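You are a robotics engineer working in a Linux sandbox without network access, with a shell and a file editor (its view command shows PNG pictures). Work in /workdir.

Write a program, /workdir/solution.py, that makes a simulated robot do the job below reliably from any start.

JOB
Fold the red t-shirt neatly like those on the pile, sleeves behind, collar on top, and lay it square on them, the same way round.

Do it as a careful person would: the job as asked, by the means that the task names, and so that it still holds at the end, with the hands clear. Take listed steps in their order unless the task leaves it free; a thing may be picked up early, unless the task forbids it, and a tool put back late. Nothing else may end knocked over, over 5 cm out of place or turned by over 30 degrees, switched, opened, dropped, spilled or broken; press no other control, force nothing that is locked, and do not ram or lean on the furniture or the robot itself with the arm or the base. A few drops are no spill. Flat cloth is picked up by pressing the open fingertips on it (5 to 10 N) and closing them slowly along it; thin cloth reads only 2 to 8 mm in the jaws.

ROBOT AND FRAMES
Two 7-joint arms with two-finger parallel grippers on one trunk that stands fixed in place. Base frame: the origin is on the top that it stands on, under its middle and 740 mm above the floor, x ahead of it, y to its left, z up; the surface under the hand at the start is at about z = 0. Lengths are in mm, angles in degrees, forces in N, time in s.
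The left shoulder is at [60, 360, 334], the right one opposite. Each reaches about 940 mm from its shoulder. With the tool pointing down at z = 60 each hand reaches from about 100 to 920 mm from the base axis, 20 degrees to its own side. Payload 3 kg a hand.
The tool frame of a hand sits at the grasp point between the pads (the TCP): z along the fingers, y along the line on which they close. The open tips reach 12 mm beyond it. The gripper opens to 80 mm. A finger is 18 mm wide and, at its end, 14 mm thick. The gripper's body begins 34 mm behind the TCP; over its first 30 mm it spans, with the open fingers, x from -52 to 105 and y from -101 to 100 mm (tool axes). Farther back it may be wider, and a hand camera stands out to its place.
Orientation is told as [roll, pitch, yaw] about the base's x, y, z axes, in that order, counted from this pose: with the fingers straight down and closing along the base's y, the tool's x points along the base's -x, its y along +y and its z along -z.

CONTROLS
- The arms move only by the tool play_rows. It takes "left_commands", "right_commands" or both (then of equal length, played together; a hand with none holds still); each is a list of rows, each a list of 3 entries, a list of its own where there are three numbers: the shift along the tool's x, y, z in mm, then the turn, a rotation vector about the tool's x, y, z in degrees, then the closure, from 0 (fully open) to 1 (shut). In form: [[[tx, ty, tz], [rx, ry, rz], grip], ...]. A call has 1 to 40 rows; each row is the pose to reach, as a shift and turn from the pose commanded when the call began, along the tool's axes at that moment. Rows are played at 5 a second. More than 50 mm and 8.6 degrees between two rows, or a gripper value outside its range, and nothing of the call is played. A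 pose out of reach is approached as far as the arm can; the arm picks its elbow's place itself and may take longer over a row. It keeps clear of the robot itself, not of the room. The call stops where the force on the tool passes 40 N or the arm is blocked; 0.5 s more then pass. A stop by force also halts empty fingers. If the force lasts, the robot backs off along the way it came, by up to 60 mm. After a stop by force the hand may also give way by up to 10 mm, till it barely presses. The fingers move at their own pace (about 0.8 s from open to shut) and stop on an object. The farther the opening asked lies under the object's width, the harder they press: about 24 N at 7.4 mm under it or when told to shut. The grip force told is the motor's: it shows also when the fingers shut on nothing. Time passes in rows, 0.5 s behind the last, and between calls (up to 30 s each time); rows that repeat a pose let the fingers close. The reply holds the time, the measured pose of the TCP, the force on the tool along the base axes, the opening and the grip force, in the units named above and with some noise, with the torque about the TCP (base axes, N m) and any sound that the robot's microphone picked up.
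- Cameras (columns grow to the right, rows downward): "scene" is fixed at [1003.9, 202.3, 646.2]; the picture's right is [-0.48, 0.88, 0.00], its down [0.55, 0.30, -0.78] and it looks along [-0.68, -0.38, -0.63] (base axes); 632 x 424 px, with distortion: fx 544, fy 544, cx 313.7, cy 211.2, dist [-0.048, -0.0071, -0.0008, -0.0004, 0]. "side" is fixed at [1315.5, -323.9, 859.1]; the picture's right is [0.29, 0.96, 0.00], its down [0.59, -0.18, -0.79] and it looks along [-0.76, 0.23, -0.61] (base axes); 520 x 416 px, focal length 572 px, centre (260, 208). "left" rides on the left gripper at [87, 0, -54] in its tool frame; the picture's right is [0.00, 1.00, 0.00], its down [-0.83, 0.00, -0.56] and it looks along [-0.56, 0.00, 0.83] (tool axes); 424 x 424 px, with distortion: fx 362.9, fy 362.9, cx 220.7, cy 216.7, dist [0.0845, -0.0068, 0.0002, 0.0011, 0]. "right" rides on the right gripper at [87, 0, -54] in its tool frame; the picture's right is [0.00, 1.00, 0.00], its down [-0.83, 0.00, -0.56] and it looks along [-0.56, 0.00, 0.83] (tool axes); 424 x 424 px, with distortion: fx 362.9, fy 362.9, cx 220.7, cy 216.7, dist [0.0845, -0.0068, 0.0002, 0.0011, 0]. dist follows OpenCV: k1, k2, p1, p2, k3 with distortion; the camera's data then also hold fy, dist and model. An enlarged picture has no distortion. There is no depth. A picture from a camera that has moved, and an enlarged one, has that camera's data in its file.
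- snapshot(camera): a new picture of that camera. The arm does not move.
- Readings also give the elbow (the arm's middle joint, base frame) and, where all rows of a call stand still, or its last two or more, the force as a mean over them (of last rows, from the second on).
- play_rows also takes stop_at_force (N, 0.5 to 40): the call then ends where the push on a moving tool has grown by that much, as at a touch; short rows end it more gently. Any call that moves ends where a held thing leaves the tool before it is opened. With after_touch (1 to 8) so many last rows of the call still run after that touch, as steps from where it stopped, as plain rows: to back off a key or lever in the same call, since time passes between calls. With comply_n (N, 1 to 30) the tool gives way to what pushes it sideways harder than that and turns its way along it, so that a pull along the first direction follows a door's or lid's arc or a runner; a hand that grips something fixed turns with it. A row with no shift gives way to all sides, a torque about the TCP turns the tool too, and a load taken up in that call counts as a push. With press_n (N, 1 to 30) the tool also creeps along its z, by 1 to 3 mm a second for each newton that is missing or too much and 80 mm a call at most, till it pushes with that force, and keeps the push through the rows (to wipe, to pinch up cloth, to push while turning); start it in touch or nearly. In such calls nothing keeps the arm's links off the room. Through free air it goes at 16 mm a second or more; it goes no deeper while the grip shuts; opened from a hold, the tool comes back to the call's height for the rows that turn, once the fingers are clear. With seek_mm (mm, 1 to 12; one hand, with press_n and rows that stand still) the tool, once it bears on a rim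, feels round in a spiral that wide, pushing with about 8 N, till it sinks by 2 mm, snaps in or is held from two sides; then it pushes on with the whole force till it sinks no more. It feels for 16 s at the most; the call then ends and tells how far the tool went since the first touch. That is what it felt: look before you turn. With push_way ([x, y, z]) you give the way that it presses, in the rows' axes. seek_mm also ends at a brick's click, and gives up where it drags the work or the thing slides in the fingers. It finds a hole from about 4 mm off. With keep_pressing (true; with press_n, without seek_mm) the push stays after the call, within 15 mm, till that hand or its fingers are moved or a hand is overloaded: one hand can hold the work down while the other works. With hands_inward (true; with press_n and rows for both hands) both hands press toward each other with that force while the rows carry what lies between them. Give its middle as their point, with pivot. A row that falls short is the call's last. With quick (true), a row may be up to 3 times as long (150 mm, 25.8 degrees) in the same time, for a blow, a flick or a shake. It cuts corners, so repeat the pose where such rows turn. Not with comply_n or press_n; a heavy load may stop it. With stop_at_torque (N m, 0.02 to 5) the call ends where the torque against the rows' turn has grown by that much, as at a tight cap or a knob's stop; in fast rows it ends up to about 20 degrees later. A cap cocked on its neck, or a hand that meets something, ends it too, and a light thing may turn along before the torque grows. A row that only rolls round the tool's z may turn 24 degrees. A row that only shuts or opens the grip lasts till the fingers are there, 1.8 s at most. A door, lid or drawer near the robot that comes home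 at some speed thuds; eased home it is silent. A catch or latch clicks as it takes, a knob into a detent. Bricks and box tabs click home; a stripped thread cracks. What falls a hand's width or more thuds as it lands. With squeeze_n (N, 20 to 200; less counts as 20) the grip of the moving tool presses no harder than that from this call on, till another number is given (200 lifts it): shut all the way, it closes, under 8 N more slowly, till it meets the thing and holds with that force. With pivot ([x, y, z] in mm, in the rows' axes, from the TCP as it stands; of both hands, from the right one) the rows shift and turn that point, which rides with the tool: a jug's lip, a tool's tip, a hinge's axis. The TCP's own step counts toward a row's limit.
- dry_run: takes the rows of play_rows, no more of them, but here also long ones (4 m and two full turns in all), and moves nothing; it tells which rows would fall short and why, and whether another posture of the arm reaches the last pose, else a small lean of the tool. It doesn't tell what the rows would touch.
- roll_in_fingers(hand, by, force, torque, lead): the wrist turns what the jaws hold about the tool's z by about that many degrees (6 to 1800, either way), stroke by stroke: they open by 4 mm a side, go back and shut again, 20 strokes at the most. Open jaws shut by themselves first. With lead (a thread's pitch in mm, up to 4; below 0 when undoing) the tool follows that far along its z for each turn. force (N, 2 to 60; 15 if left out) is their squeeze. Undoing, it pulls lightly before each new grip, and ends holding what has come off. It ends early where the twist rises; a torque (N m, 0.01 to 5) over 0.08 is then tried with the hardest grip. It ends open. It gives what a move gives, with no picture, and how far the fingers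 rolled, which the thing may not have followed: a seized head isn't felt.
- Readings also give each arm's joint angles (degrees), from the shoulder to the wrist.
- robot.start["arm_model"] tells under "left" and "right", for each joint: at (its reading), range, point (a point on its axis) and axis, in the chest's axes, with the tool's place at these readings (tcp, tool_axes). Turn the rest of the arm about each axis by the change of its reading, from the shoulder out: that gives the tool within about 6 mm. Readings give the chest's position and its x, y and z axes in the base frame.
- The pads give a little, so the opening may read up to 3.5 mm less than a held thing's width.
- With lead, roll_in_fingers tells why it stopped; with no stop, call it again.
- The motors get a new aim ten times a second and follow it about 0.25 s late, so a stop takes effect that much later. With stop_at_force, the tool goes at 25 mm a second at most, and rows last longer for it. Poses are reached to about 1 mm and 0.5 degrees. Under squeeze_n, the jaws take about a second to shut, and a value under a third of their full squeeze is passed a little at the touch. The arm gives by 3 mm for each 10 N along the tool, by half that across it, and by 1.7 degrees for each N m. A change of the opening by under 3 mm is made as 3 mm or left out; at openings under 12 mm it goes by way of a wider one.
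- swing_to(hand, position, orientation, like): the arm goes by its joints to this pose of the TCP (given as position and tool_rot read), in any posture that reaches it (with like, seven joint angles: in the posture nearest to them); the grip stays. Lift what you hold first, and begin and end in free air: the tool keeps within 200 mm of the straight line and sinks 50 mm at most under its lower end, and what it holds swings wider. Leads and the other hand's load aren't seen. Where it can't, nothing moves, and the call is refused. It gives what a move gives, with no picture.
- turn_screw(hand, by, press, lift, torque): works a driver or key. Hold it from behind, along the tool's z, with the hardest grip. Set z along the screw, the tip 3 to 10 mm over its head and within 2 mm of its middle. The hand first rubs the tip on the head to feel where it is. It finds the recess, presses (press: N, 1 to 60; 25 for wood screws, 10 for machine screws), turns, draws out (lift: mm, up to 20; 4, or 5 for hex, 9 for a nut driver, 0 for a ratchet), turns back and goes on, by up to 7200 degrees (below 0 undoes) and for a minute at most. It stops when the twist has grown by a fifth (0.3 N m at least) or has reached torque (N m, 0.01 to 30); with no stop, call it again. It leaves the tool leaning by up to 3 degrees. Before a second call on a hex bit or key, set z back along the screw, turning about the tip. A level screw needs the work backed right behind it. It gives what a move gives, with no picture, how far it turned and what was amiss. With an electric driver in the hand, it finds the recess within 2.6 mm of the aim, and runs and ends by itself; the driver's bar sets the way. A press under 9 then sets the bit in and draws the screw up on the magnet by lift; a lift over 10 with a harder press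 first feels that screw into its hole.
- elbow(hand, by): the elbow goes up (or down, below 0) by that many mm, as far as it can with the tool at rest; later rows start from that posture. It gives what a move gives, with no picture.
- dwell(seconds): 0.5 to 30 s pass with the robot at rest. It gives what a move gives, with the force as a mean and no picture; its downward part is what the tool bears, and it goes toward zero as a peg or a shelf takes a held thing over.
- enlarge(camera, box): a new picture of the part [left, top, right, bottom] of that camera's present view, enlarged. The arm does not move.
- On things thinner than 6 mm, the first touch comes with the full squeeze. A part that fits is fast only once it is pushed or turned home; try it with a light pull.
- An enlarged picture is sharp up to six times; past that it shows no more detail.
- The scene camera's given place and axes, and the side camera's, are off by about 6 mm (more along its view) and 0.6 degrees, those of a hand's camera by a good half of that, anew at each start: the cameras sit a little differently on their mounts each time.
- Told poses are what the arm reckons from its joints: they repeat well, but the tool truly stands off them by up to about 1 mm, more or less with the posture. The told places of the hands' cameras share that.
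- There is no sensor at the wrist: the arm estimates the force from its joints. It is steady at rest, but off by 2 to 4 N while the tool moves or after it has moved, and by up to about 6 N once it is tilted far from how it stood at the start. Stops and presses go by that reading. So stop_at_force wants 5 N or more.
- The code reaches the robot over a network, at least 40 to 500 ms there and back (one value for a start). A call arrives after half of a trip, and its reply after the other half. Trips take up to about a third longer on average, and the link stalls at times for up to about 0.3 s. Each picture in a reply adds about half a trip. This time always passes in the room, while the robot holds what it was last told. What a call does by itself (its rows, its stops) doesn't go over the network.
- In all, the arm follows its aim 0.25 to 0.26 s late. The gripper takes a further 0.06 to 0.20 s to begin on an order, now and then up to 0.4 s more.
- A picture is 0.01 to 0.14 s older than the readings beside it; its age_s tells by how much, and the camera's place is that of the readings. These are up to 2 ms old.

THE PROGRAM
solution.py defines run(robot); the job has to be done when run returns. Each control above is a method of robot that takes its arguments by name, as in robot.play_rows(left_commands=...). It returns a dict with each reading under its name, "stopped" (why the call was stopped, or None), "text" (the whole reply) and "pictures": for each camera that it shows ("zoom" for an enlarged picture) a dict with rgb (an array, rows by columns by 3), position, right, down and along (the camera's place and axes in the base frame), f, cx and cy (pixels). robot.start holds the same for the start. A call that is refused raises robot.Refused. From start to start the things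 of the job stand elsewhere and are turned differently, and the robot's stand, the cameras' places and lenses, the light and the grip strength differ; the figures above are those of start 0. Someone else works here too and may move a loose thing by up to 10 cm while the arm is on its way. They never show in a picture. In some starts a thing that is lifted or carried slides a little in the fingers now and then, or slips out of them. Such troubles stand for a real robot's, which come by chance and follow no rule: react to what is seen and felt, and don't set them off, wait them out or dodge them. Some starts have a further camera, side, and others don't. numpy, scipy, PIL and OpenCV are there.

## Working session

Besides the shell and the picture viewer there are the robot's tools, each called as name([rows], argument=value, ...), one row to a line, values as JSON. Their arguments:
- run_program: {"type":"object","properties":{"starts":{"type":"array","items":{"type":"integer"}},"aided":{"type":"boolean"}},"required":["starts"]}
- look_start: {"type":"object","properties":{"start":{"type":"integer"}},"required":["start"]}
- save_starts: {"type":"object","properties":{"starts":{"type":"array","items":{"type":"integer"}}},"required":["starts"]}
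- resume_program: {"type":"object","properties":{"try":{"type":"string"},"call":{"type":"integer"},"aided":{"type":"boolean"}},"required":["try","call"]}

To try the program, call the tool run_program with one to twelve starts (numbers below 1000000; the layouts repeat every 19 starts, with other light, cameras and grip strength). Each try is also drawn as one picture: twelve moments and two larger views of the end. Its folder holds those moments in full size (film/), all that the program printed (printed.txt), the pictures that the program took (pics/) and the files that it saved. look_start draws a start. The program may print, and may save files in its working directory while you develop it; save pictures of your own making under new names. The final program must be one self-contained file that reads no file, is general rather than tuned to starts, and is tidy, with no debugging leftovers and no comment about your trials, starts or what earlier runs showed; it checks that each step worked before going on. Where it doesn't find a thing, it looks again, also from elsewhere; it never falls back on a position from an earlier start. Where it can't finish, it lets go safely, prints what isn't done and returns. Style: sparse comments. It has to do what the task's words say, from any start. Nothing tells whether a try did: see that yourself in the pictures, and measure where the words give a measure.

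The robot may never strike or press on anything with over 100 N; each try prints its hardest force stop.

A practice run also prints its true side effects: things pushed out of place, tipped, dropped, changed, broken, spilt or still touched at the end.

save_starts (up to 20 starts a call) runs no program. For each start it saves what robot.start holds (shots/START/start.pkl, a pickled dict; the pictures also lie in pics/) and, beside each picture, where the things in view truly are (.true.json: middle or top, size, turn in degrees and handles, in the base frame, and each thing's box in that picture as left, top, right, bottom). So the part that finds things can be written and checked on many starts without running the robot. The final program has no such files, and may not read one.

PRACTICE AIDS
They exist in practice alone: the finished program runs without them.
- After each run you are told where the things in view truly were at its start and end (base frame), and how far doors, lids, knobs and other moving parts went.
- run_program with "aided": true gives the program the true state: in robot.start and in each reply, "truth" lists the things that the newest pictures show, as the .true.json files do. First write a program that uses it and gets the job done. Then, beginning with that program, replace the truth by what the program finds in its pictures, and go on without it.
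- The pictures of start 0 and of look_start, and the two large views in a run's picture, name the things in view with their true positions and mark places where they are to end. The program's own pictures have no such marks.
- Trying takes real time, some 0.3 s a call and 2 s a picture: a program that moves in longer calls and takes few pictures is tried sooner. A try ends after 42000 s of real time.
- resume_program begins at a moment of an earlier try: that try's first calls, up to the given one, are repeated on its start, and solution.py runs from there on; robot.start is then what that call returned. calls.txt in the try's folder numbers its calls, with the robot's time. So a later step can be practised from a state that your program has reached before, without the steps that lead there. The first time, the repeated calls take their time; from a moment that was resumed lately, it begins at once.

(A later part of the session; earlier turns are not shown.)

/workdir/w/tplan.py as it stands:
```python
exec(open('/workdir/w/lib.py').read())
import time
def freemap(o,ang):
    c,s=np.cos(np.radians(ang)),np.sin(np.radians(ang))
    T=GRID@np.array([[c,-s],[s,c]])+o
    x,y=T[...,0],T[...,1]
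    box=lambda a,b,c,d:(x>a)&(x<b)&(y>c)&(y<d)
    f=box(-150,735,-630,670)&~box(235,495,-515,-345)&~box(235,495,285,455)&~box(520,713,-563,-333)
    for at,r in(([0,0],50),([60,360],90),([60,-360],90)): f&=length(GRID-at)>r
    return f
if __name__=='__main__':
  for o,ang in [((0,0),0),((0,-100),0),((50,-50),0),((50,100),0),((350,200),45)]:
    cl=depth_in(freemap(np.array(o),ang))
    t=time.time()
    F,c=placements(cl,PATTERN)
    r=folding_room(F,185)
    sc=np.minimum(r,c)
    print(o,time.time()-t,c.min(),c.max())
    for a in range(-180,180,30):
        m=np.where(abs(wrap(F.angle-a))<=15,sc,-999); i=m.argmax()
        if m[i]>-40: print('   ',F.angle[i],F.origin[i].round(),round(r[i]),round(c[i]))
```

```bash
cd /workdir; cat src/p5_job.py src/dbg.py src/exp.py
```

```text
def facing_out(points, mask):
    """The two points in the order left, right as seen from the cloth."""
    points = np.array(points)
    outward = way(heading(points[1] - points[0]) + 90)
    return points if (points[0] - GRID[mask].mean(0)) @ outward > 0 else points[::-1]


class Job:
    hem_inset, hem_gap = 20.0, 30.0

    def __init__(self, robot):
        self.robot, self.arms = robot, Arms(robot)
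        self.free, self.known = np.zeros((2,) + GRID.shape[:2], bool)
        self.clearance = self.pile = None
        self.places = {}
        self.history, self.released, self.misses = [], [], 0

    def look(self, target, height=650.0, level=4.0):
        """Looks down on the target with whichever hand does that best."""
        yaw, pitch, away = (v.ravel() for v in np.meshgrid(np.arange(-180, 180, 15.0), [34, 26, 18, 10], [1, 0.92]))
        options = []
        for hand in HANDS:
            poses = changed(np.tile(PARK[hand], (len(yaw), 1)), yaw=yaw, pitch=pitch)
            frames = axes(poses)
            poses[:, :3] = [*target, 0] - frames @ [-0.49, 0, 0.87] * (height * away)[:, None] - frames @ [87, 0, -54]
            margin = room({hand: poses, OTHER[hand]: np.broadcast_to(PARK[OTHER[hand]], poses.shape)})
            effort = abs(yaw - self.arms.pose[hand][YAW]) / 10 + abs(yaw - easy_yaw(hand, poses)) / 20
            score = np.minimum(margin, 40) - 0.6 * abs(pitch - 34) - 150 * (1 - away) - effort
            options.append((score.max(), hand, poses[score.argmax()]))
        for _, hand, pose in sorted(options, key=lambda option: -option[0]):
            if self.arms.travel({hand: pose}):
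                view = View(self.robot.snapshot(camera=hand)["pictures"][hand], level)
                if level < 10:
                    self.map_table(view)
                return view
        raise Failed("the arms cannot get to a place to look from")

    def map_table(self, view):
        sure, covered = morph(view.seen, cv2.MORPH_ERODE, 20), morph(view.shirt, cv2.MORPH_DILATE, 30)
        self.free = np.where(sure & ~covered, view.wood, self.free | sure & ~self.known)
        self.known |= sure
        self.clearance = depth_in(largest(morph(~morph(~self.free, cv2.MORPH_OPEN, 10), cv2.MORPH_OPEN, 60)))

    def survey(self):
        """Looks over the table for its free part, the shirt and the pile."""
        sizes = {"shirt": LEAST_AREA, "pile": LEAST_AREA}
        self.places = {}
        for count, spot in enumerate(([420, 200], [250, -100], [480, -420], [650, 0], [600, 450], [250, -600], [250, 600])):
            view = self.look(spot)
            for name in sizes:
                mask = getattr(view, name)
                if area(mask) > sizes[name]:
                    sizes[name], self.places[name] = area(mask), middle_of(mask)
            if count >= 2 and len(self.places) == 2:
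                return
        raise Failed("the " + " and the ".join(name for name in sizes if name not in self.places) + " cannot be found")

    def find(self, name, height=650.0, level=4.0):
        """A view that shows all of the shirt or the pile."""
        for attempt in range(5):
            view = self.look(self.places[name] + 40 * (attempt > 1) * way(120 * attempt), height if attempt < 2 else 680, level)
            mask = getattr(view, name)
            if area(mask) < LEAST_AREA:
                self.survey()
                continue
            self.places[name] = middle_of(mask)
            if view.shows_all(mask) or attempt == 4:
                return view
        raise Failed(f"the {name} cannot be found")

    def pinch(self, poses, gap):
        arms = self.arms
        if not arms.play({h: [changed(p, z=p[Z] + up, gap=gap) for up in (62, 42, 28, 19, 13, 9)] for h, p in poses.items()}):
            return False
        for rows in (5, 3, 3):
            arms.play({h: [arms.pose[h]] * rows for h in poses}, press_n=8)
            if arms.reading["stopped"] or all(arms.reading[h + "_ft_force"][Z] > 4.5 for h in poses):
                break
        arms.play({h: [changed(arms.pose[h], gap=gap * share) for share in (0.66, 0.33, 0)]
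                   + [changed(arms.pose[h], gap=0, z=arms.pose[h][Z] + 5)] for h in poses})
        return all(arms.holds(h) for h in poses)

    def let_go(self, ahead, gap):
        """Opens so that the finger behind stays where it is, and lifts the hands off."""
        arms, rows = self.arms, {}
        for h, step in ahead.items():
            shift = np.r_[step * gap / 2, np.zeros(5)]
            rows[h] = [changed(arms.pose[h] + share * shift, gap=share * gap, z=arms.pose[h][Z] + up)
                       for share, up in ((0.4, 0), (0.7, 0), (1, 1), (1, 8), (1, 25), (1, 50), (1, 70), (1, 76))]
        arms.play(rows)

    def carry(self, tracks, gap=32.0, speed=220, shake_at=None):
        """Pinches the cloth at the tracks' starts, takes it along them and lets go."""
        arms, paths = self.arms, assign_hands(tracks)[1]
        if not arms.travel({h: changed(p[0], gap=gap) for h, p in paths.items()}):
            return False
        if not self.pinch({h: p[1] for h, p in paths.items()}, gap):
            self.let_go({h: np.zeros(2) for h in paths}, gap)
            return False
        if shake_at:
            arms.follow({h: p[2:shake_at + 1] for h, p in paths.items()})
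            arms.play({h: [changed(arms.pose[h], z=arms.pose[h][Z] - dip) for dip in (80, 0, 80, 0)] for h in paths}, quick=True)
        rest = {h: p[(shake_at or 1) + 1:-1] for h, p in paths.items()}
        done = arms.follow(rest, speed)
        if not done and any(arms.holds(h) and arms.pose[h][Z] > p[-1, Z] + 60 for h, p in rest.items()):
            arms.follow({h: p[-1:] + [0, 0, 15, 0, 0, 0, 0] for h, p in rest.items()}, 150)
        done = done and all(arms.holds(h) for h in paths)
        self.released = [arms.pose[h][:2] for h in paths]
        self.let_go({h: unit(p[-2, :2] - p[-3, :2]) for h, p in paths.items()}, gap)
        return done

    def choose(self, footprint, makers, afterwards=None):
        """The best of the makers' tracks that lays the footprint on the free table, or None."""
        frames, clear = placements(self.clearance, footprint)
        later = afterwards(frames) if afterwards else clear
        options = []
        for make in makers:
            tracks = make(frames)
            reach = best_room(tracks)
            margins = np.minimum([reach, clear, later], 25)
            effort = abs(tracks[0][:, -1, 3] - tracks[0][:, 0, 3]) / 30
            score = margins.min(0) + 0.3 * margins.mean(0) - effort - 1000 * (reach < 0)
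            i = score.argmax()
            frame = Frame(frames.origin[i], frames.angle[i])
            options.append((score[i], margins[:, i].min(), make(frame), frame.place(footprint.mean(0))))
        score, margin, tracks, middle = max(options, key=lambda option: option[0])
        return (tracks, middle, margin) if score > -500 and margin > -20 else None

    def hang(self, mask, tip, drop):
        inside = inward(mask, tip)
        point = tip + (20 + 5 * self.misses + 8 * (not self.history)) * inside
        for run in (drop, drop - 70, drop - 140):
            footprint = np.array([[0, 20], [100, -160], [90, 90 - run], [0, -run], [-90, 90 - run], [-100, -160]], float)
            both_ends = functools.partial(pinch_room, points=np.array([[0, 0], [0, -run]]))
            for turns in ((0,), (45, -45, 90)):
                makers = [functools.partial(hang_tracks, point=point, closing=heading(inside) + turn + 50 * self.misses, drop=drop, run=run)
                          for turn in turns]
                plan = sample(self.clearance, point, -99) > 5 and self.choose(footprint, makers, both_ends)
                if plan:
                    return plan

    def spread(self, mask, points, drop, foot):
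        points = facing_out(points, mask)
        half = length(points[1] - points[0]) / 2 + 10
        if sample(self.clearance, points, -99).min() < 5:
            return None
        for run in (drop, drop - 60, drop - 120):
            footprint = np.array([[half, 15], [foot, -run], [-foot, -run], [-half, 15]])
            makers = [functools.partial(spread_tracks, points=points, drop=drop, run=run, flip=flip) for flip in (0, 1)]
            edges = [[0, 1], [2, 3]] if foot < 150 else [[1, 2]]
            plan = self.choose(footprint, makers, lambda frame: np.min([pinch_room(frame, 0.9 * footprint[edge]) for edge in edges], axis=0))
            if plan:
                return plan

    def spread_tips(self, mask, pair, drop, foot):
        return self.spread(mask, [tip + (22 + 5 * self.misses) * inward(mask, tip) for tip in pair], drop, foot)

    def lay_by_hem(self, view, fit, flips):
        """Holds the shirt by its hem and lays it where it can be folded."""
        cells = fit.local(GRID[view.shirt])
        points = fit.place([[x, cells[abs(cells[:, 0] - x) < 8, 1].min(initial=60) + self.hem_inset + 4 * self.misses] for x in (140, -140)])
        drop = COLLAR[1] - 35
        footprint = [0, 35] - np.clip(PATTERN, [-195, 0], [195, 999])
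        makers = [functools.partial(spread_tracks, points=points, drop=drop, run=drop, flip=flip) for flip in flips]
        return self.choose(footprint, makers, lambda frame: folding_room(Frame(frame.place([0, 35]), frame.angle + 180)))

    def unfolding_moves(self, view, fits):
        """Names and plans of the moves that may open the shirt further, the most promising first."""
        mask, history = view.shirt, self.history
        hem = next((fit for fit in fits if fit.shows_hem()), None)
        top = next((fit for fit in fits if fit.shows_shoulders()), None)
        if hem and history[-3:] != ["hem"] * 3:
            yield "hem", self.lay_by_hem(view, hem, [view.face_up()])
            yield "hem", self.lay_by_hem(view, hem, [not view.face_up()])
        if top and history[-1:] != ["shoulders"]:
            yield "shoulders", self.spread(mask, top.place([(SEAM - [0, 24]) * side for side in (1, MIRROR)]), 380, 160)
        corners, fullness = tips(mask)
        held = [corners[length(corners - point).argmin()] for point in self.released]
        if len(held) == 2 and history[-2:] != ["corners"] * 2:
            away = abs((corners - self.released[0]) @ way(heading(self.released[1] - self.released[0]) + 90))
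            border, pairs = outline(mask)[0], []
            for i, j in itertools.combinations(range(len(corners)), 2):
                span, depth = length(corners[i] - corners[j]), max(away[i], away[j])
                if 230 < span < 540 and depth > 0.75 * away.max():
                    beside = (border - corners[i]) @ way(heading(corners[j] - corners[i]) + 90)
                    slack = min(beside.max(), -beside.min()) + max(0, 300 - span)
                    pairs.append((400 * (fullness[i] + fullness[j]) + 0.4 * slack - 0.3 * depth, i, j))
            for _, i, j in sorted(pairs)[:3]:
                yield "corners", self.spread_tips(mask, corners[[i, j]], 400, 160)
        if len(held) == 1 and history != ["hang"]:
            far = corners[length(corners - held[0]).argmax()]
            if length(far - held[0]) > 400:
                yield "ends", self.spread_tips(mask, [held[0], far], 340, 110)
        start = held[-1] if held else middle_of(mask)
        for i in np.argsort(150 * fullness - length(corners - start)):
            yield "hang", self.hang(mask, corners[i], 510 if history else 450)

    def unfold(self, moves=16):
        """Opens the shirt till it lies flat and face down where it can be folded."""
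        for _ in range(moves):
            view = self.find("shirt")
            fits = fit_pattern(view.shirt)
            if lies_flat(view.shirt, fits[0]) and not view.face_up() and folding_room(fits[0]) > -15:
                return view, fits[0]
            feasible = (move for move in self.unfolding_moves(view, fits) if move[1])
            tried = list(itertools.islice(feasible, 1 + self.misses // 2))
            if not tried:
                raise Failed("the shirt lies out of reach")
            name, (tracks, middle, _) = tried[-1]
            gap = self.hem_gap if name == "hem" else 32 + 14 * (not self.history)
            if self.carry(tracks, min(gap + 8 * self.misses, 60), shake_at=None if name == "hem" else 3 if name == "hang" else 5):
                self.history.append(name)
                self.places["shirt"], self.misses = middle, 0
            else:
                self.misses = (self.misses + 1) % 6
        raise Failed("the shirt could not be spread out")

    def fold_sides(self, view, fit, width):
        for side in (1, -1):
            for gap in (28, 36):
                done = self.carry(side_fold(fit, side, width, sleeve_reach(view.shirt, fit, side), gap), gap, 120)
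                view = self.find("shirt", 600, 8)
                fit = Fit(Shape(view.shirt), fit.place([8 * side, 0]), fit.angle)
                if done:
                    break
        return view, fit

import os, pickle, json, time, sys, traceback
T0 = time.time()
LOG = open('log.txt', 'a')
SEQ = [0]
def tru(r, name='red t'):
    t = [t for t in r.get('truth', []) if name in t['name']]
    return t[0] if t else None
def log(*a):
    print(*a, file=LOG, flush=True)
def ri(v):
    return None if v is None else np.round(np.array(v, float)).astype(int).tolist()
class Spy:
    def __init__(self, robot):
        self.r, self.start, self.Refused, self.n, self.last = robot, robot.start, robot.Refused, 0, robot.start
    def __getattr__(self, name):
        def call(**kw):
            try:
                r = getattr(self.r, name)(**kw)
            except self.Refused as e:
                log(' !! refused', name, str(e)[:200]); raise
            self.n += 1
            self.last = r
            if name == 'snapshot': self.eye = kw['camera']
            if 'left_position' in r and name not in ('snapshot', 'enlarge'):
                self.clock = r['clock']
                f = sys._getframe(1)
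                while f.f_code.co_name in ('play', 'follow'): f = f.f_back
                extra = [l for l in r['text'].split('\n') if not l.startswith(('left_', 'right_', 'clock', 'chest', 'left joints', 'right joints', 'stops so'))]
                hs = [h for h in HANDS if h + '_commands' in kw or kw.get('hand') == h]
                log(f" #{self.n} {f.f_code.co_name} {'n%d' % len(kw[hs[0] + '_commands']) if name == 'play_rows' else name + str(ri(r[hs[0] + '_elbow']))} R{time.time() - T0:.0f} t{r['clock']}", *[f"{h[0]}{ri(r[h + '_position'][:2])} z{r[h + '_position'][2]} w{r[h + '_grip_width']} F{r[h + '_ft_force'][2]:.0f}" for h in hs], ('!!' if name != 'elbow' else '') + str(extra) if extra else '')
                with open('full.jsonl', 'a') as o: o.write(json.dumps({'n': self.n, **{k: v for k, v in r.items() if k.startswith(('left_', 'right_', 'clock'))}}) + '\n')
            return r
        return call
LAST = {}
def draw(tag, tracks=()):
    view = LAST['view']
    im = cv2.resize(np.ascontiguousarray(view.rgb[:, :, ::-1]), None, fx=2, fy=2)
    px = lambda p: np.round((np.asarray(p)[..., :2] - ORIGIN)[..., ::-1] / CELL * 2).astype(np.int32)
    t = LAST['truth']
    if t:
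        for n, q in zip(['H1', 'H2', 'S2', 'S1', 'N'], t['own_corners'] + [t['neck']]):
            cv2.circle(im, tuple(map(int, px(q))), 3, (0, 255, 255), -1)
            cv2.putText(im, n, tuple(map(int, px(q))), 0, 0.7, (0, 255, 255), 2)
    for q in tracks:
        cv2.polylines(im, [px(q)], False, (255, 255, 255), 1); cv2.circle(im, tuple(map(int, px(q[0]))), 9, (255, 255, 255), 3)
    x, y = px(middle_of(view.shirt if area(view.shirt) > 8000 and 'pile' not in tag else view.seen))
    im = cv2.copyMakeBorder(im, 320, 320, 320, 320, 0)[y:y + 640, x:x + 640]
    if LAST.get('file'): os.remove(LAST['file'])
    LAST['file'] = f'v{SEQ[0]:02d}_{tag}.jpg'
    cv2.imwrite(LAST['file'], im)
class Job(Job):
    budget = 1e9
    def __init__(self, robot):
        super().__init__(Spy(robot))
    def look(self, target, height=650.0, level=4.0):
        view = super().look(target, height, level)
        SEQ[0] += 1
        r = self.robot.last
        LAST.update(view=view, truth=tru(r), file=None)
        pickle.dump({'pic': view.picture, 'truth': tru(r), 'all': r.get('truth'), 'level': level, 'free': np.packbits(self.free), 'released': self.released, 'history': list(self.history), 'call': self.robot.n}, open(f'o{SEQ[0]:02d}.pkl', 'wb'))
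        f = sys._getframe(1)
        tag = f.f_locals.get('name', 'x') if f.f_code.co_name == 'find' else f.f_code.co_name
        draw(tag)
        log('== look', SEQ[0], tag, f'call{self.robot.n}', *([tru(r)['lies_open'], tru(r)['top_z']] if tru(r) else []))
        return view
    def carry(self, tracks, *a, **k):
        f = sys._getframe(1)
        tag = f.f_locals.get('name', f.f_code.co_name)
        if f.f_code.co_name == 'unfold' and self.robot.clock > self.budget: raise SystemExit
        margin, paths = assign_hands(tracks)
        log('>> carry', tag, round(float(margin)), {h[0]: ri(p[[1, -2], :5]) for h, p in paths.items()})
        draw(tag, tracks)
        ok = super().carry(tracks, *a, **k)
        if not ok: log(' !! carry failed')
        return ok
    def oblique(self, point, tag):
        for cam in ('scene', 'side'):
            p = START[0]['pictures'].get(cam)
            if p is None: continue
            u, v = project(p, [*point, 30]); h = 190 * p['f'] / length(np.r_[point, 30] - p['position'])
            H, W = p['rgb'].shape[:2]; h = min(h, 200)
            if not (0 < u < W and 0 < v < H): continue
            u, v = np.clip(u, h, W - h), np.clip(v, h, H - h)
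            z = self.robot.enlarge(camera=cam, box=ri([u - h, v - h, u + h, v + h]))['pictures']['zoom']
            cv2.imwrite(f's{SEQ[0]:02d}_{tag}_{cam}.jpg', z['rgb'][:, :, ::-1])
START = [None]

def run(robot):
    try:
        go(robot)
    except BaseException:
        log(' !! ' + traceback.format_exc())

def go(robot):
    s = int(os.getcwd().split('start')[-1])
    START[0] = robot.start
    job = Job(robot)
    job.budget = 235
    if s % 3 == 0: job.hem_inset, job.hem_gap = 14.0, 26.0
    job.survey()
    pile = Packet(job.find('pile', 480, 34).pile)
    log('pile', ri(pile.middle), ri(pile.angle), ri(pile.size))
    if s == 11:
            job.arms.reading = job.robot.swing_to(hand='right', position=PARK['right'][:3].tolist(), orientation=[0, 0, PARK['right'][YAW]], like=PARK_JOINTS)
            job.arms.pose['right'] = job.arms.measured('right')
            log(robot.dry_run(right_commands=[[[300, 0, 150], [0, 0, 0], 0], [[0, 0, 0], [0, 0, 0], 0]])); job.robot.n += 1
    view, fit = job.unfold()
    log('flat', ri(fit.origin), ri(fit.angle), ri([sleeve_reach(view.shirt, fit, d) for d in (1, -1)]))
    W = 180
    view, fit = job.fold_sides(view, fit, W)
    job.oblique(middle_of(view.shirt), 'strip')
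    cells = fit.local(GRID[view.shirt])
    log('strip', ri(fit.origin), ri(fit.angle), [ri([cells[abs(cells[:, 1] - y) < 4, 0].min(initial=0), cells[abs(cells[:, 1] - y) < 4, 0].max(initial=0)]) for y in (25, 130, 250, 370)], ri([cells[:, 1].min(), cells[:, 1].max()]))
    variant = s % 4
    name = f'half{variant}'
    tracks = half_fold(fit, W, 402, 210) if variant < 2 else half_fold(fit, W, cells[:, 1].min() + 20, 206)
    job.carry(tracks, 32, 150) or job.carry(tracks, 40, 150)
    view = job.find('shirt', 480, 12)
    packet = Packet(view.shirt, fit.angle + 180 * (variant < 2))
    def note(tag):
        log(tag, ri(packet.middle), ri(packet.angle), ri(packet.size), round(packet.fullness, 2))
        job.oblique(packet.middle, tag)
    note('packet')
    if variant == 3:
        name = 'flip'
        points = packet.place([[68, 20], [-68, 20]])
        drop = packet.size[1] - 40
        near = Frame(packet.place([0, 2 * drop - 60]), packet.angle)
        plan = job.choose(np.array([[100, 50], [100, -drop - 20], [-100, -drop - 20], [-100, 50.]]), [functools.partial(spread_tracks, points=points, drop=drop, run=drop - 30, flip=1, last=26)],
                          lambda fr: 30 - abs(wrap(fr.angle - heading(pile.place([0, 300]) - fr.origin))) / 6)
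        variant = 3 if plan else 2
    if variant == 3:
        job.carry(plan[0], 40, 150)
        job.places['shirt'] = plan[1]
        view = job.find('shirt', 480, 12)
        packet = Packet(view.shirt, plan[0][0][-1, 3])
        note('flipped')
    name = f'move{variant}'
    tracks = drag_tracks(packet, pile, 22, 42) if variant in (0, 3) else lift_tracks(packet, pile, 22, 42, variant == 2)
    job.carry(tracks, 40, 130) or job.carry(tracks, 52, 130)
    job.places['shirt'] = pile.middle
    view = job.find('shirt', 480, 52)
    packet = Packet(view.shirt, pile.angle)
    note('placed')
    job.arms.travel({})
```

```bash
cd /workdir; ls w runs; cat w/lib.py w/sheet2.py w/close.py w/t4.py w/mock.py
```

```text
runs:
002_start0
003_start0
003_start1
003_start3
003_start4
004_start0
004_start1
004_start11
004_start12
004_start14
004_start15
004_start16
004_start19
004_start23
004_start3
004_start4
004_start5
005_start0
005_start1
005_start10
005_start11
005_start2
005_start3
005_start4
005_start5
005_start6
005_start7
005_start8
005_start9
006_start0
006_start1
006_start10
006_start11
006_start2
006_start3
006_start4
006_start5
006_start6
006_start7
006_start8
006_start9

w:
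a.jpg
a.png
all_scene.png
all_side.png
b.jpg
close.py
col.py
lib.py
mock.py
mont.py
sheet.py
sheet2.py
t1.py
t2.py
t3.py
t4.py
t5.py
tfit.py
tplan.py
import glob,json,sys,re,pickle
exec(''.join(open(f).read() for f in sorted(glob.glob('/workdir/src/p[0-9]*.py'))))
def loadpic(f):
    p=json.load(open(f[:-4]+'.json'))
    p={k:(np.array(v) if isinstance(v,list) else v) for k,v in p.items()}
    p['rgb']=cv2.imread(f)[:,:,::-1].copy()
    return p
def px(p,k=1): return np.round((np.asarray(p)[...,:2]-ORIGIN)[...,::-1]/CELL*k).astype(np.int32)
def tile(tiles,cols,name='/workdir/w/a.jpg'):
    tiles=list(tiles)
    while len(tiles)%cols: tiles.append(tiles[0]*0)
    cv2.imwrite(name,np.vstack([np.hstack(tiles[i:i+cols]) for i in range(0,len(tiles),cols)]),[1,92])
def crop(im,c,half,size):
    x,y=px(c); h=int(half/CELL)
    im=cv2.copyMakeBorder(im,h,h,h,h,0)
    return cv2.resize(im[y:y+2*h,x:x+2*h],(size,size),interpolation=cv2.INTER_AREA if size<2*h else cv2.INTER_CUBIC)
def look(run,s,k): return pickle.load(open(f'/workdir/runs/{run}_start{s}/o{k:02d}.pkl','rb'))
def ortho(pics,g,z=4.0):
    g=np.dstack([g,np.full(g.shape[:2],z)]); im=None
    for p in pics:
        uv=np.nan_to_num(project(p,g),nan=-9).astype(np.float32)-.5
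        r=cv2.remap(np.ascontiguousarray(p['rgb']),uv[...,0],uv[...,1],cv2.INTER_CUBIC)
        ok=(uv>1).all(-1)&(uv[...,0]<p['rgb'].shape[1]-2)&(uv[...,1]<p['rgb'].shape[0]-2)
        if im is None: im=r
        else: im[ok]=r[ok]
    return im[:,:,::-1].copy()
import sys,glob,cv2,numpy as np,re
# one row per start: RUN size [starts comma] [skip tag]
run=sys.argv[1]; size=int(sys.argv[2]); starts=sys.argv[3].split(',') if len(sys.argv)>3 and sys.argv[3]!='all' else None
rows=[]
for d in sorted(glob.glob(f'/workdir/runs/{run}*'),key=lambda d:[int(x) for x in re.findall(r'\d+',d)]):
    s=d.split('start')[-1]
    if starts and s not in starts: continue
    tiles=[]
    for f in sorted(glob.glob(d+'/v*.jpg')):
        if 'survey' in f or 'v04_pile' in f: continue
        im=cv2.resize(cv2.imread(f),(size,size),interpolation=cv2.INTER_AREA)
        cv2.putText(im,s+' '+f.split('/')[-1][1:-4],(3,14),0,0.45,(0,0,0),3)
        cv2.putText(im,s+' '+f.split('/')[-1][1:-4],(3,14),0,0.45,(255,255,255),1)
        tiles.append(im)
    if tiles: rows.append(tiles)
cols=int(sys.argv[4]) if len(sys.argv)>4 else max(map(len,rows))
out=[]
for t in rows:
    while len(t)%cols: t.append(t[0]*0)
    out+=[np.hstack(t[i:i+cols]) for i in range(0,len(t),cols)]
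cv2.imwrite('/workdir/w/a.jpg',np.vstack(out),[1,92])
# close.py RUN half size cols s:k s:k ...
exec(open('/workdir/w/lib.py').read())
run,half,size,cols=sys.argv[1],*map(int,sys.argv[2:5]); T=[]
for a in sys.argv[5:]:
    if '/' in a: run,a=a.split('/')
    s,k=a.split(':')
    d=glob.glob(f'/workdir/runs/{run}_*start{s}')[0] if s else glob.glob(f'/workdir/runs/{run}_*')[0]
    if k[0]=='s':
        f=sorted(glob.glob(f'{d}/{k}*.jpg')); im=cv2.resize(cv2.imread(f[0]),(size,size),interpolation=cv2.INTER_AREA) if f else np.zeros((size,size,3),np.uint8)
    else:
        o=pickle.load(open(f'{d}/o{int(k):02d}.pkl','rb')); v=View(o['pic'],o['level']); c=middle_of(v.shirt)
        im=ortho([o['pic']],(np.dstack(np.mgrid[0:size,0:size])/size-.5)*2*half+c,o['level'])
        im=np.clip(im*(185/np.median(v.rgb[v.shirt][:,0])),0,255).astype(np.uint8)
    cv2.putText(im,f'{run} {a}',(5,16),0,.5,(0,0,0),2); T.append(im)
tile(T,cols)
exec(open('/workdir/w/lib.py').read())
import time
class RB: start=pickle.load(open('/workdir/shots/0/start.pkl','rb'))
def job_at(run,s,k):
    j=Job(RB); o=look(run,s,k); v=View(o['pic'],o['level'])
    j.free=np.unpackbits(o['free']).reshape(j.free.shape)>0; j.known[:]=True; j.map_table(v)
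    j.history,j.released=o['history'],o['released']
    return j,v
# kinematic stand-in for the robot: catches crashes and refused rows only.  usage: mock.py START [layout]
import os,pickle,json,sys,glob,numpy as np,cv2,shutil
S=int(sys.argv[1]); d=f'/tmp/m_start{S}'; shutil.rmtree(d,ignore_errors=True); os.makedirs(d); os.chdir(d)
G={}; exec(compile(open('/workdir/solution.py').read(),'/workdir/solution.py','exec'),G)
from scipy.spatial.transform import Rotation as Ro
H={'__name__':'x'}; exec(open('/workdir/w/tplan.py').read(),H)
free=H['freemap'](np.array([0,0]),0); F=G['Frame']([245,0],0); PT=G['PATTERN']; PL=G['Frame']([618,-560],90)
fold=np.array([[-88,0],[88,0],[88,200],[52,222],[0,212],[-52,222],[-88,200]])
stages=[(0,4),(0,5),(6,6),(4,8),(0,7),F.place(PT),F.place(np.minimum(PT,[90,999])),F.place(np.clip(PT,[-90,0],[90,999])),F.place(fold)]+[F.place(fold)]*(len(sys.argv)>2)+[PL.place(fold)]
class R:
    Refused=RuntimeError
    def __init__(s):
        s.start=pickle.load(open('/workdir/shots/0/start.pkl','rb')); s.r=dict(s.start); s.k=0; s.r['pictures']={}; s.r['text']='clock'
    def play_rows(s,**kw):
        for h in('left','right'):
            rows=kw.get(h+'_commands')
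            if not rows: continue
            json.dumps(kw); assert len(rows)<=40
            P=np.array([[0,0,0]]+[r[0] for r in rows]); Q=Ro.from_rotvec([[0,0,0]]+[r[1] for r in rows],degrees=True)
            k=3 if kw.get('quick') else 1
            assert np.linalg.norm(np.diff(P,axis=0),axis=1).max()<=50*k and np.degrees((Q[:-1].inv()*Q[1:]).magnitude()).max()<=8.6*k
            R0=Ro.from_euler('xyz',s.r[h+'_tool_rot'],degrees=True).as_matrix()*[-1,1,-1]
            s.r[h+'_position']=(s.r[h+'_position']+R0@P[-1]).round(1).tolist()
            if 'press_n' in kw: s.r[h+'_position'][2]-=8
            s.r[h+'_tool_rot']=Ro.from_matrix(R0@Q[-1].as_matrix()*[-1,1,-1]).as_euler('xyz',degrees=True).tolist()
            s.r[h+'_grip_width']=max(3,80*(1-rows[-1][2])); s.r[h+'_ft_force']=[0,0,kw.get('press_n',0)]; n=len(rows)
            s.r[h+'_elbow']=G['arm_model'](h,np.array([*s.r[h+'_position'],*s.r[h+'_tool_rot'][::-1],0]))[0][0].tolist()
        s.k+=kw.get('press_n',0)>=8 and n>3
        s.r['clock']=round(s.r['clock']+0.7+n/5,1); return dict(s.r)
    def snapshot(s,camera):
        h=camera if camera in('left','right') else 'left'; R0=Ro.from_euler('xyz',s.r[h+'_tool_rot'],degrees=True).as_matrix()*[-1,1,-1]
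        p=dict(position=s.r[h+'_position']+R0@[87,0,-54],right=R0@[0,1,0],down=R0@[-.828,0,-.561],along=R0@[-.561,0,.828],f=363.,cx=212.,cy=212.)
        im=np.where(free[...,None],[200,150,100],[150,140,130]).astype(np.uint8)
        cv2.fillPoly(im,[H['px'](PL.place(fold))],(100,130,160))
        st=stages[min(s.k,len(stages)-1)]
        if isinstance(st,tuple):
            v=H['View'](H['look']('005',*st)['pic']); im[v.shirt]=v.rgb[v.shirt]
        else: cv2.fillPoly(im,[H['px'](st)],(170,70,60))
        if s.k>=8: cv2.circle(im,tuple(map(int,H['px'](0.6*st[:2].mean(0)+0.4*st.mean(0)))),14,(230,225,215),-1)
        v,u=np.mgrid[0:424,0:424]; d=p['along']+((u-212)/363)[...,None]*p['right']+((v-212)/363)[...,None]*p['down']
        q=((p['position'][:2]-d[...,:2]*(p['position'][2]-(50 if s.k>=len(stages)-1 else 5))/d[...,2:]-G['ORIGIN'])/2).astype(np.float32)
        p['rgb']=cv2.remap(im,q[...,1],q[...,0],1); return {'pictures':{h:p,'zoom':p}}
    def enlarge(s,camera,box): return s.snapshot(camera)
G['run'](R())
os.system("grep -v '^ #' log.txt; tail -1 log.txt")
```

View /workdir/start0/pics/000_scene.png

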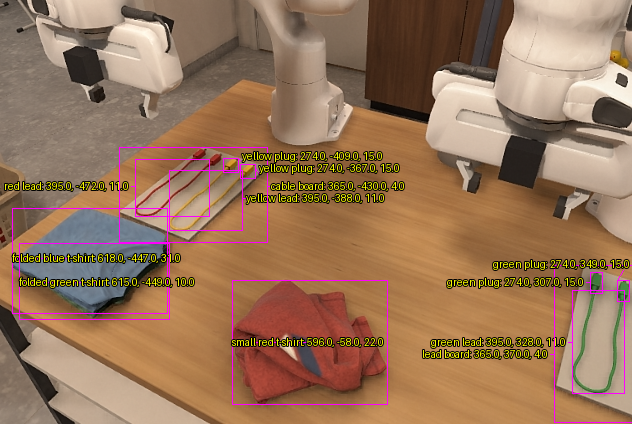

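```bash
cd /workdir; ls runs/006_start3 runs/006_start8; python3 w/sheet2.py 006 200 3,4,5,6,8 8; cat shots/0/*scene*.true.json 2>/dev/null | head -c 2500; ls shots/0 shots/0/pics
```

```text
runs/006_start3:
calls.txt
film
film.png
full.jsonl
log.txt
o01.pkl
o02.pkl
o03.pkl
o04.pkl
o05.pkl
o06.pkl
o07.pkl
o08.pkl
o09.pkl
o10.pkl
o11.pkl
o12.pkl
o13.pkl
o14.pkl
o15.pkl
o16.pkl
o17.pkl
o18.pkl
pics
printed.txt
s15_strip_scene.jpg
s15_strip_side.jpg
s16_packet_scene.jpg
s16_packet_side.jpg
s17_flipped_scene.jpg
s17_flipped_side.jpg
s18_placed_scene.jpg
s18_placed_side.jpg
solution.py
v01_survey.jpg
v02_survey.jpg
v03_survey.jpg
v04_pile.jpg
v05_hang.jpg
v06_hang.jpg
v07_ends.jpg
v08_corners.jpg
v09_shoulders.jpg
v10_shirt.jpg
v11_hem.jpg
v12_shirt.jpg
v13_fold_sides.jpg
v14_fold_sides.jpg
v15_half3.jpg
v16_flip.jpg
v17_move3.jpg
v18_shirt.jpg

runs/006_start8:
calls.txt
film
film.png
full.jsonl
log.txt
o01.pkl
o02.pkl
o03.pkl
o04.pkl
o05.pkl
o06.pkl
o07.pkl
o08.pkl
o09.pkl
o10.pkl
o11.pkl
o12.pkl
o13.pkl
o14.pkl
o15.pkl
pics
printed.txt
s13_strip_scene.jpg
s13_strip_side.jpg
s14_packet_scene.jpg
s14_packet_side.jpg
s15_placed_scene.jpg
solution.py
v01_survey.jpg
v02_survey.jpg
v03_survey.jpg
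v04_pile.jpg
v05_hang.jpg
v06_hang.jpg
v07_ends.jpg
v08_shirt.jpg
v09_hem.jpg
v10_shirt.jpg
v11_fold_sides.jpg
v12_fold_sides.jpg
v13_half0.jpg
v14_move0.jpg
v15_shirt.jpg
shots/0:
pics
start.pkl

shots/0/pics:
000_left.json
000_left.png
000_left.true.json
000_right.json
000_right.png
000_right.true.json
000_scene.json
000_scene.png
000_scene.true.json
000_side.json
000_side.png
000_side.true.json
```

View /workdir/w/a.jpg

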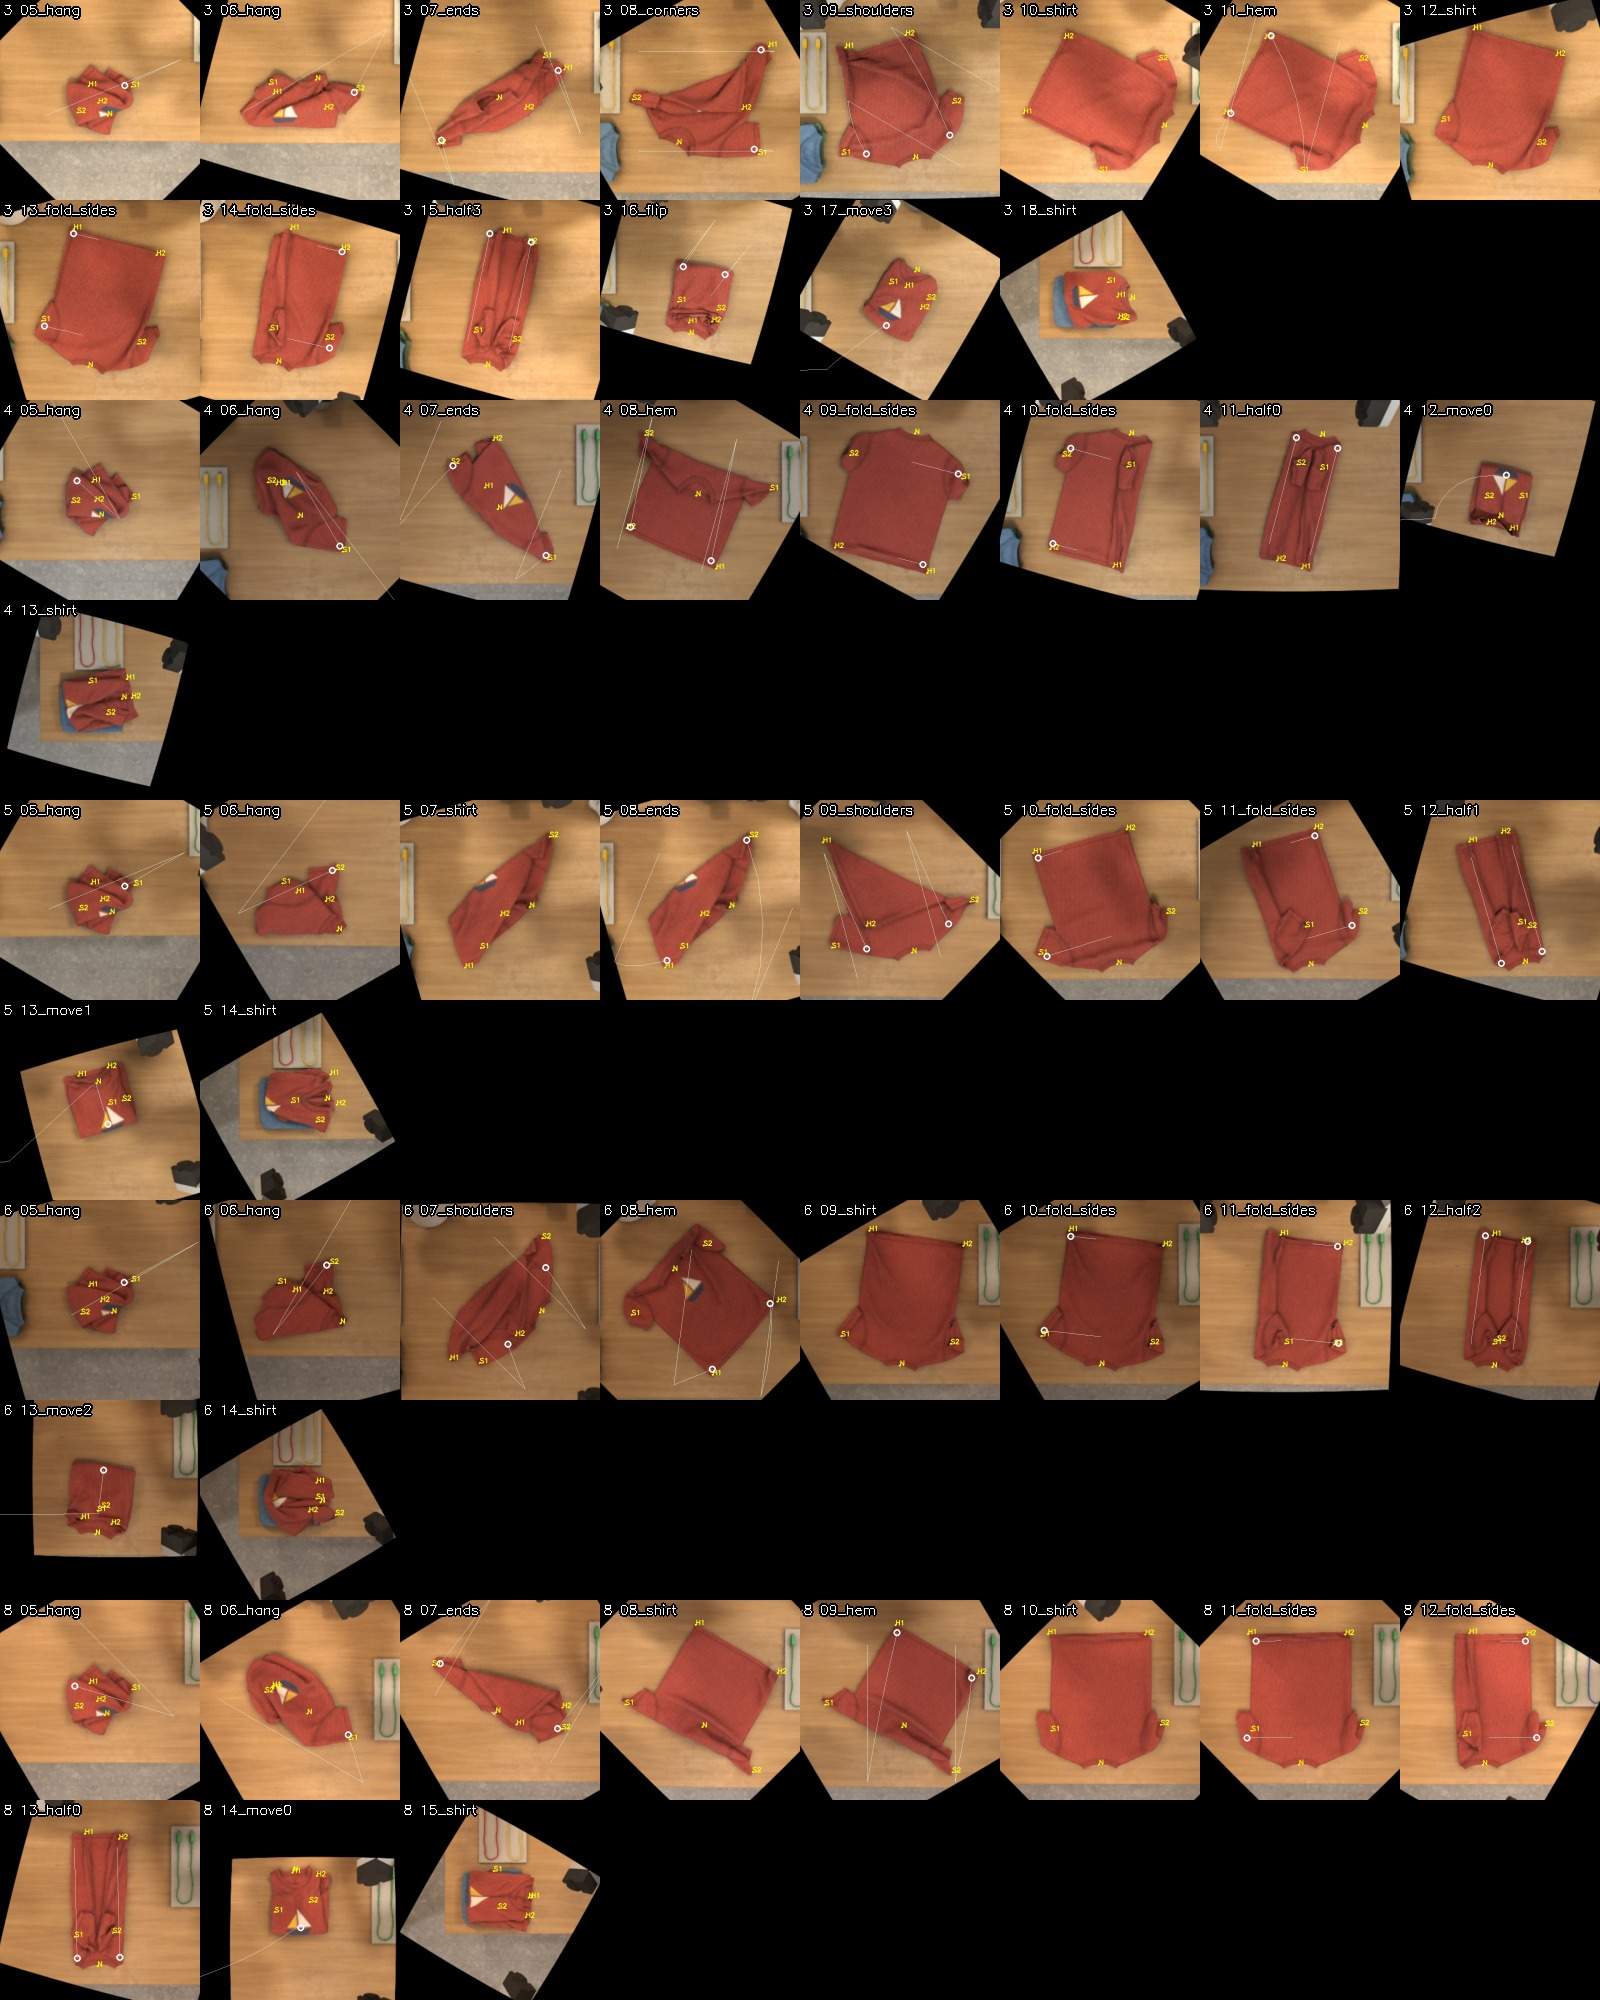

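```bash
cd /workdir; python3 -c "
import pickle
for s,k in ((3,18),(8,15),(8,14)):
    o=pickle.load(open(f'runs/006_start{s}/o{k:02d}.pkl','rb'))
    for t in o['all']:
        if 'shirt' in t['name']: print(s,k,t)
"; python3 w/close.py 006 170 380 4 3:16 3:17 3:s17 3:s18 8:14 8:s14 8:15 8:s15 4:12 4:s12 6:13 6:s13
```

```text
3 18 {'name': 'small red t-shirt', 'centre': [568.0, -429.0, 58.0], 'corners': [[657.0, -497.0, 49.0], [625.0, -305.0, 53.0], [492.0, -333.0, 5.0], [483.0, -529.0, 61.0]], 'top_z': 91.0, 'own_corners': [[560.0, -365.0, 43.0], [629.0, -361.0, 53.0], [633.0, -352.0, 55.0], [514.0, -396.0, 60.0]], 'lies_open': 0.24, 'neck': [569.0, -323.0, 18.0]}
3 18 {'name': 'folded blue t-shirt', 'centre': [568.0, -467.0, 31.0], 'size': [189.0, 229.0, 21.0], 'yaw': 0.0, 'tilt': 0, 'foot_top_z': [21.0, 42.0]}
3 18 {'name': 'folded green t-shirt', 'centre': [565.0, -449.0, 10.0], 'size': [189.0, 229.0, 21.0], 'yaw': -1.0, 'tilt': 0, 'foot_top_z': [-2.0, 22.0]}
8 15 {'name': 'small red t-shirt', 'centre': [622.0, -545.0, 55.0], 'corners': [[735.0, -456.0, 37.0], [555.0, -426.0, 41.0], [539.0, -630.0, 63.0], [702.0, -639.0, 49.0]], 'top_z': 82.0, 'own_corners': [[625.0, -438.0, 57.0], [688.0, -455.0, 53.0], [659.0, -543.0, 54.0], [540.0, -557.0, 69.0]], 'lies_open': 0.25, 'neck': [625.0, -446.0, 62.0]}
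8 15 {'name': 'folded blue t-shirt', 'centre': [619.0, -557.0, 31.0], 'size': [189.0, 229.0, 21.0], 'yaw': 1.0, 'tilt': 0, 'foot_top_z': [21.0, 42.0]}
8 15 {'name': 'folded green t-shirt', 'centre': [616.0, -558.0, 10.0], 'size': [189.0, 229.0, 21.0], 'yaw': -1.0, 'tilt': 0, 'foot_top_z': [-2.0, 22.0]}
8 14 {'name': 'small red t-shirt', 'centre': [370.0, -53.0, 15.0], 'corners': [[464.0, -131.0, 16.0], [455.0, 43.0, 5.0], [276.0, 53.0, 4.0], [276.0, -140.0, 27.0]], 'top_z': 47.0, 'own_corners': [[271.0, -69.0, 23.0], [282.0, 9.0, 11.0], [365.0, -14.0, 15.0], [397.0, -125.0, 26.0]], 'lies_open': 0.26, 'neck': [265.0, -66.0, 27.0]}
```

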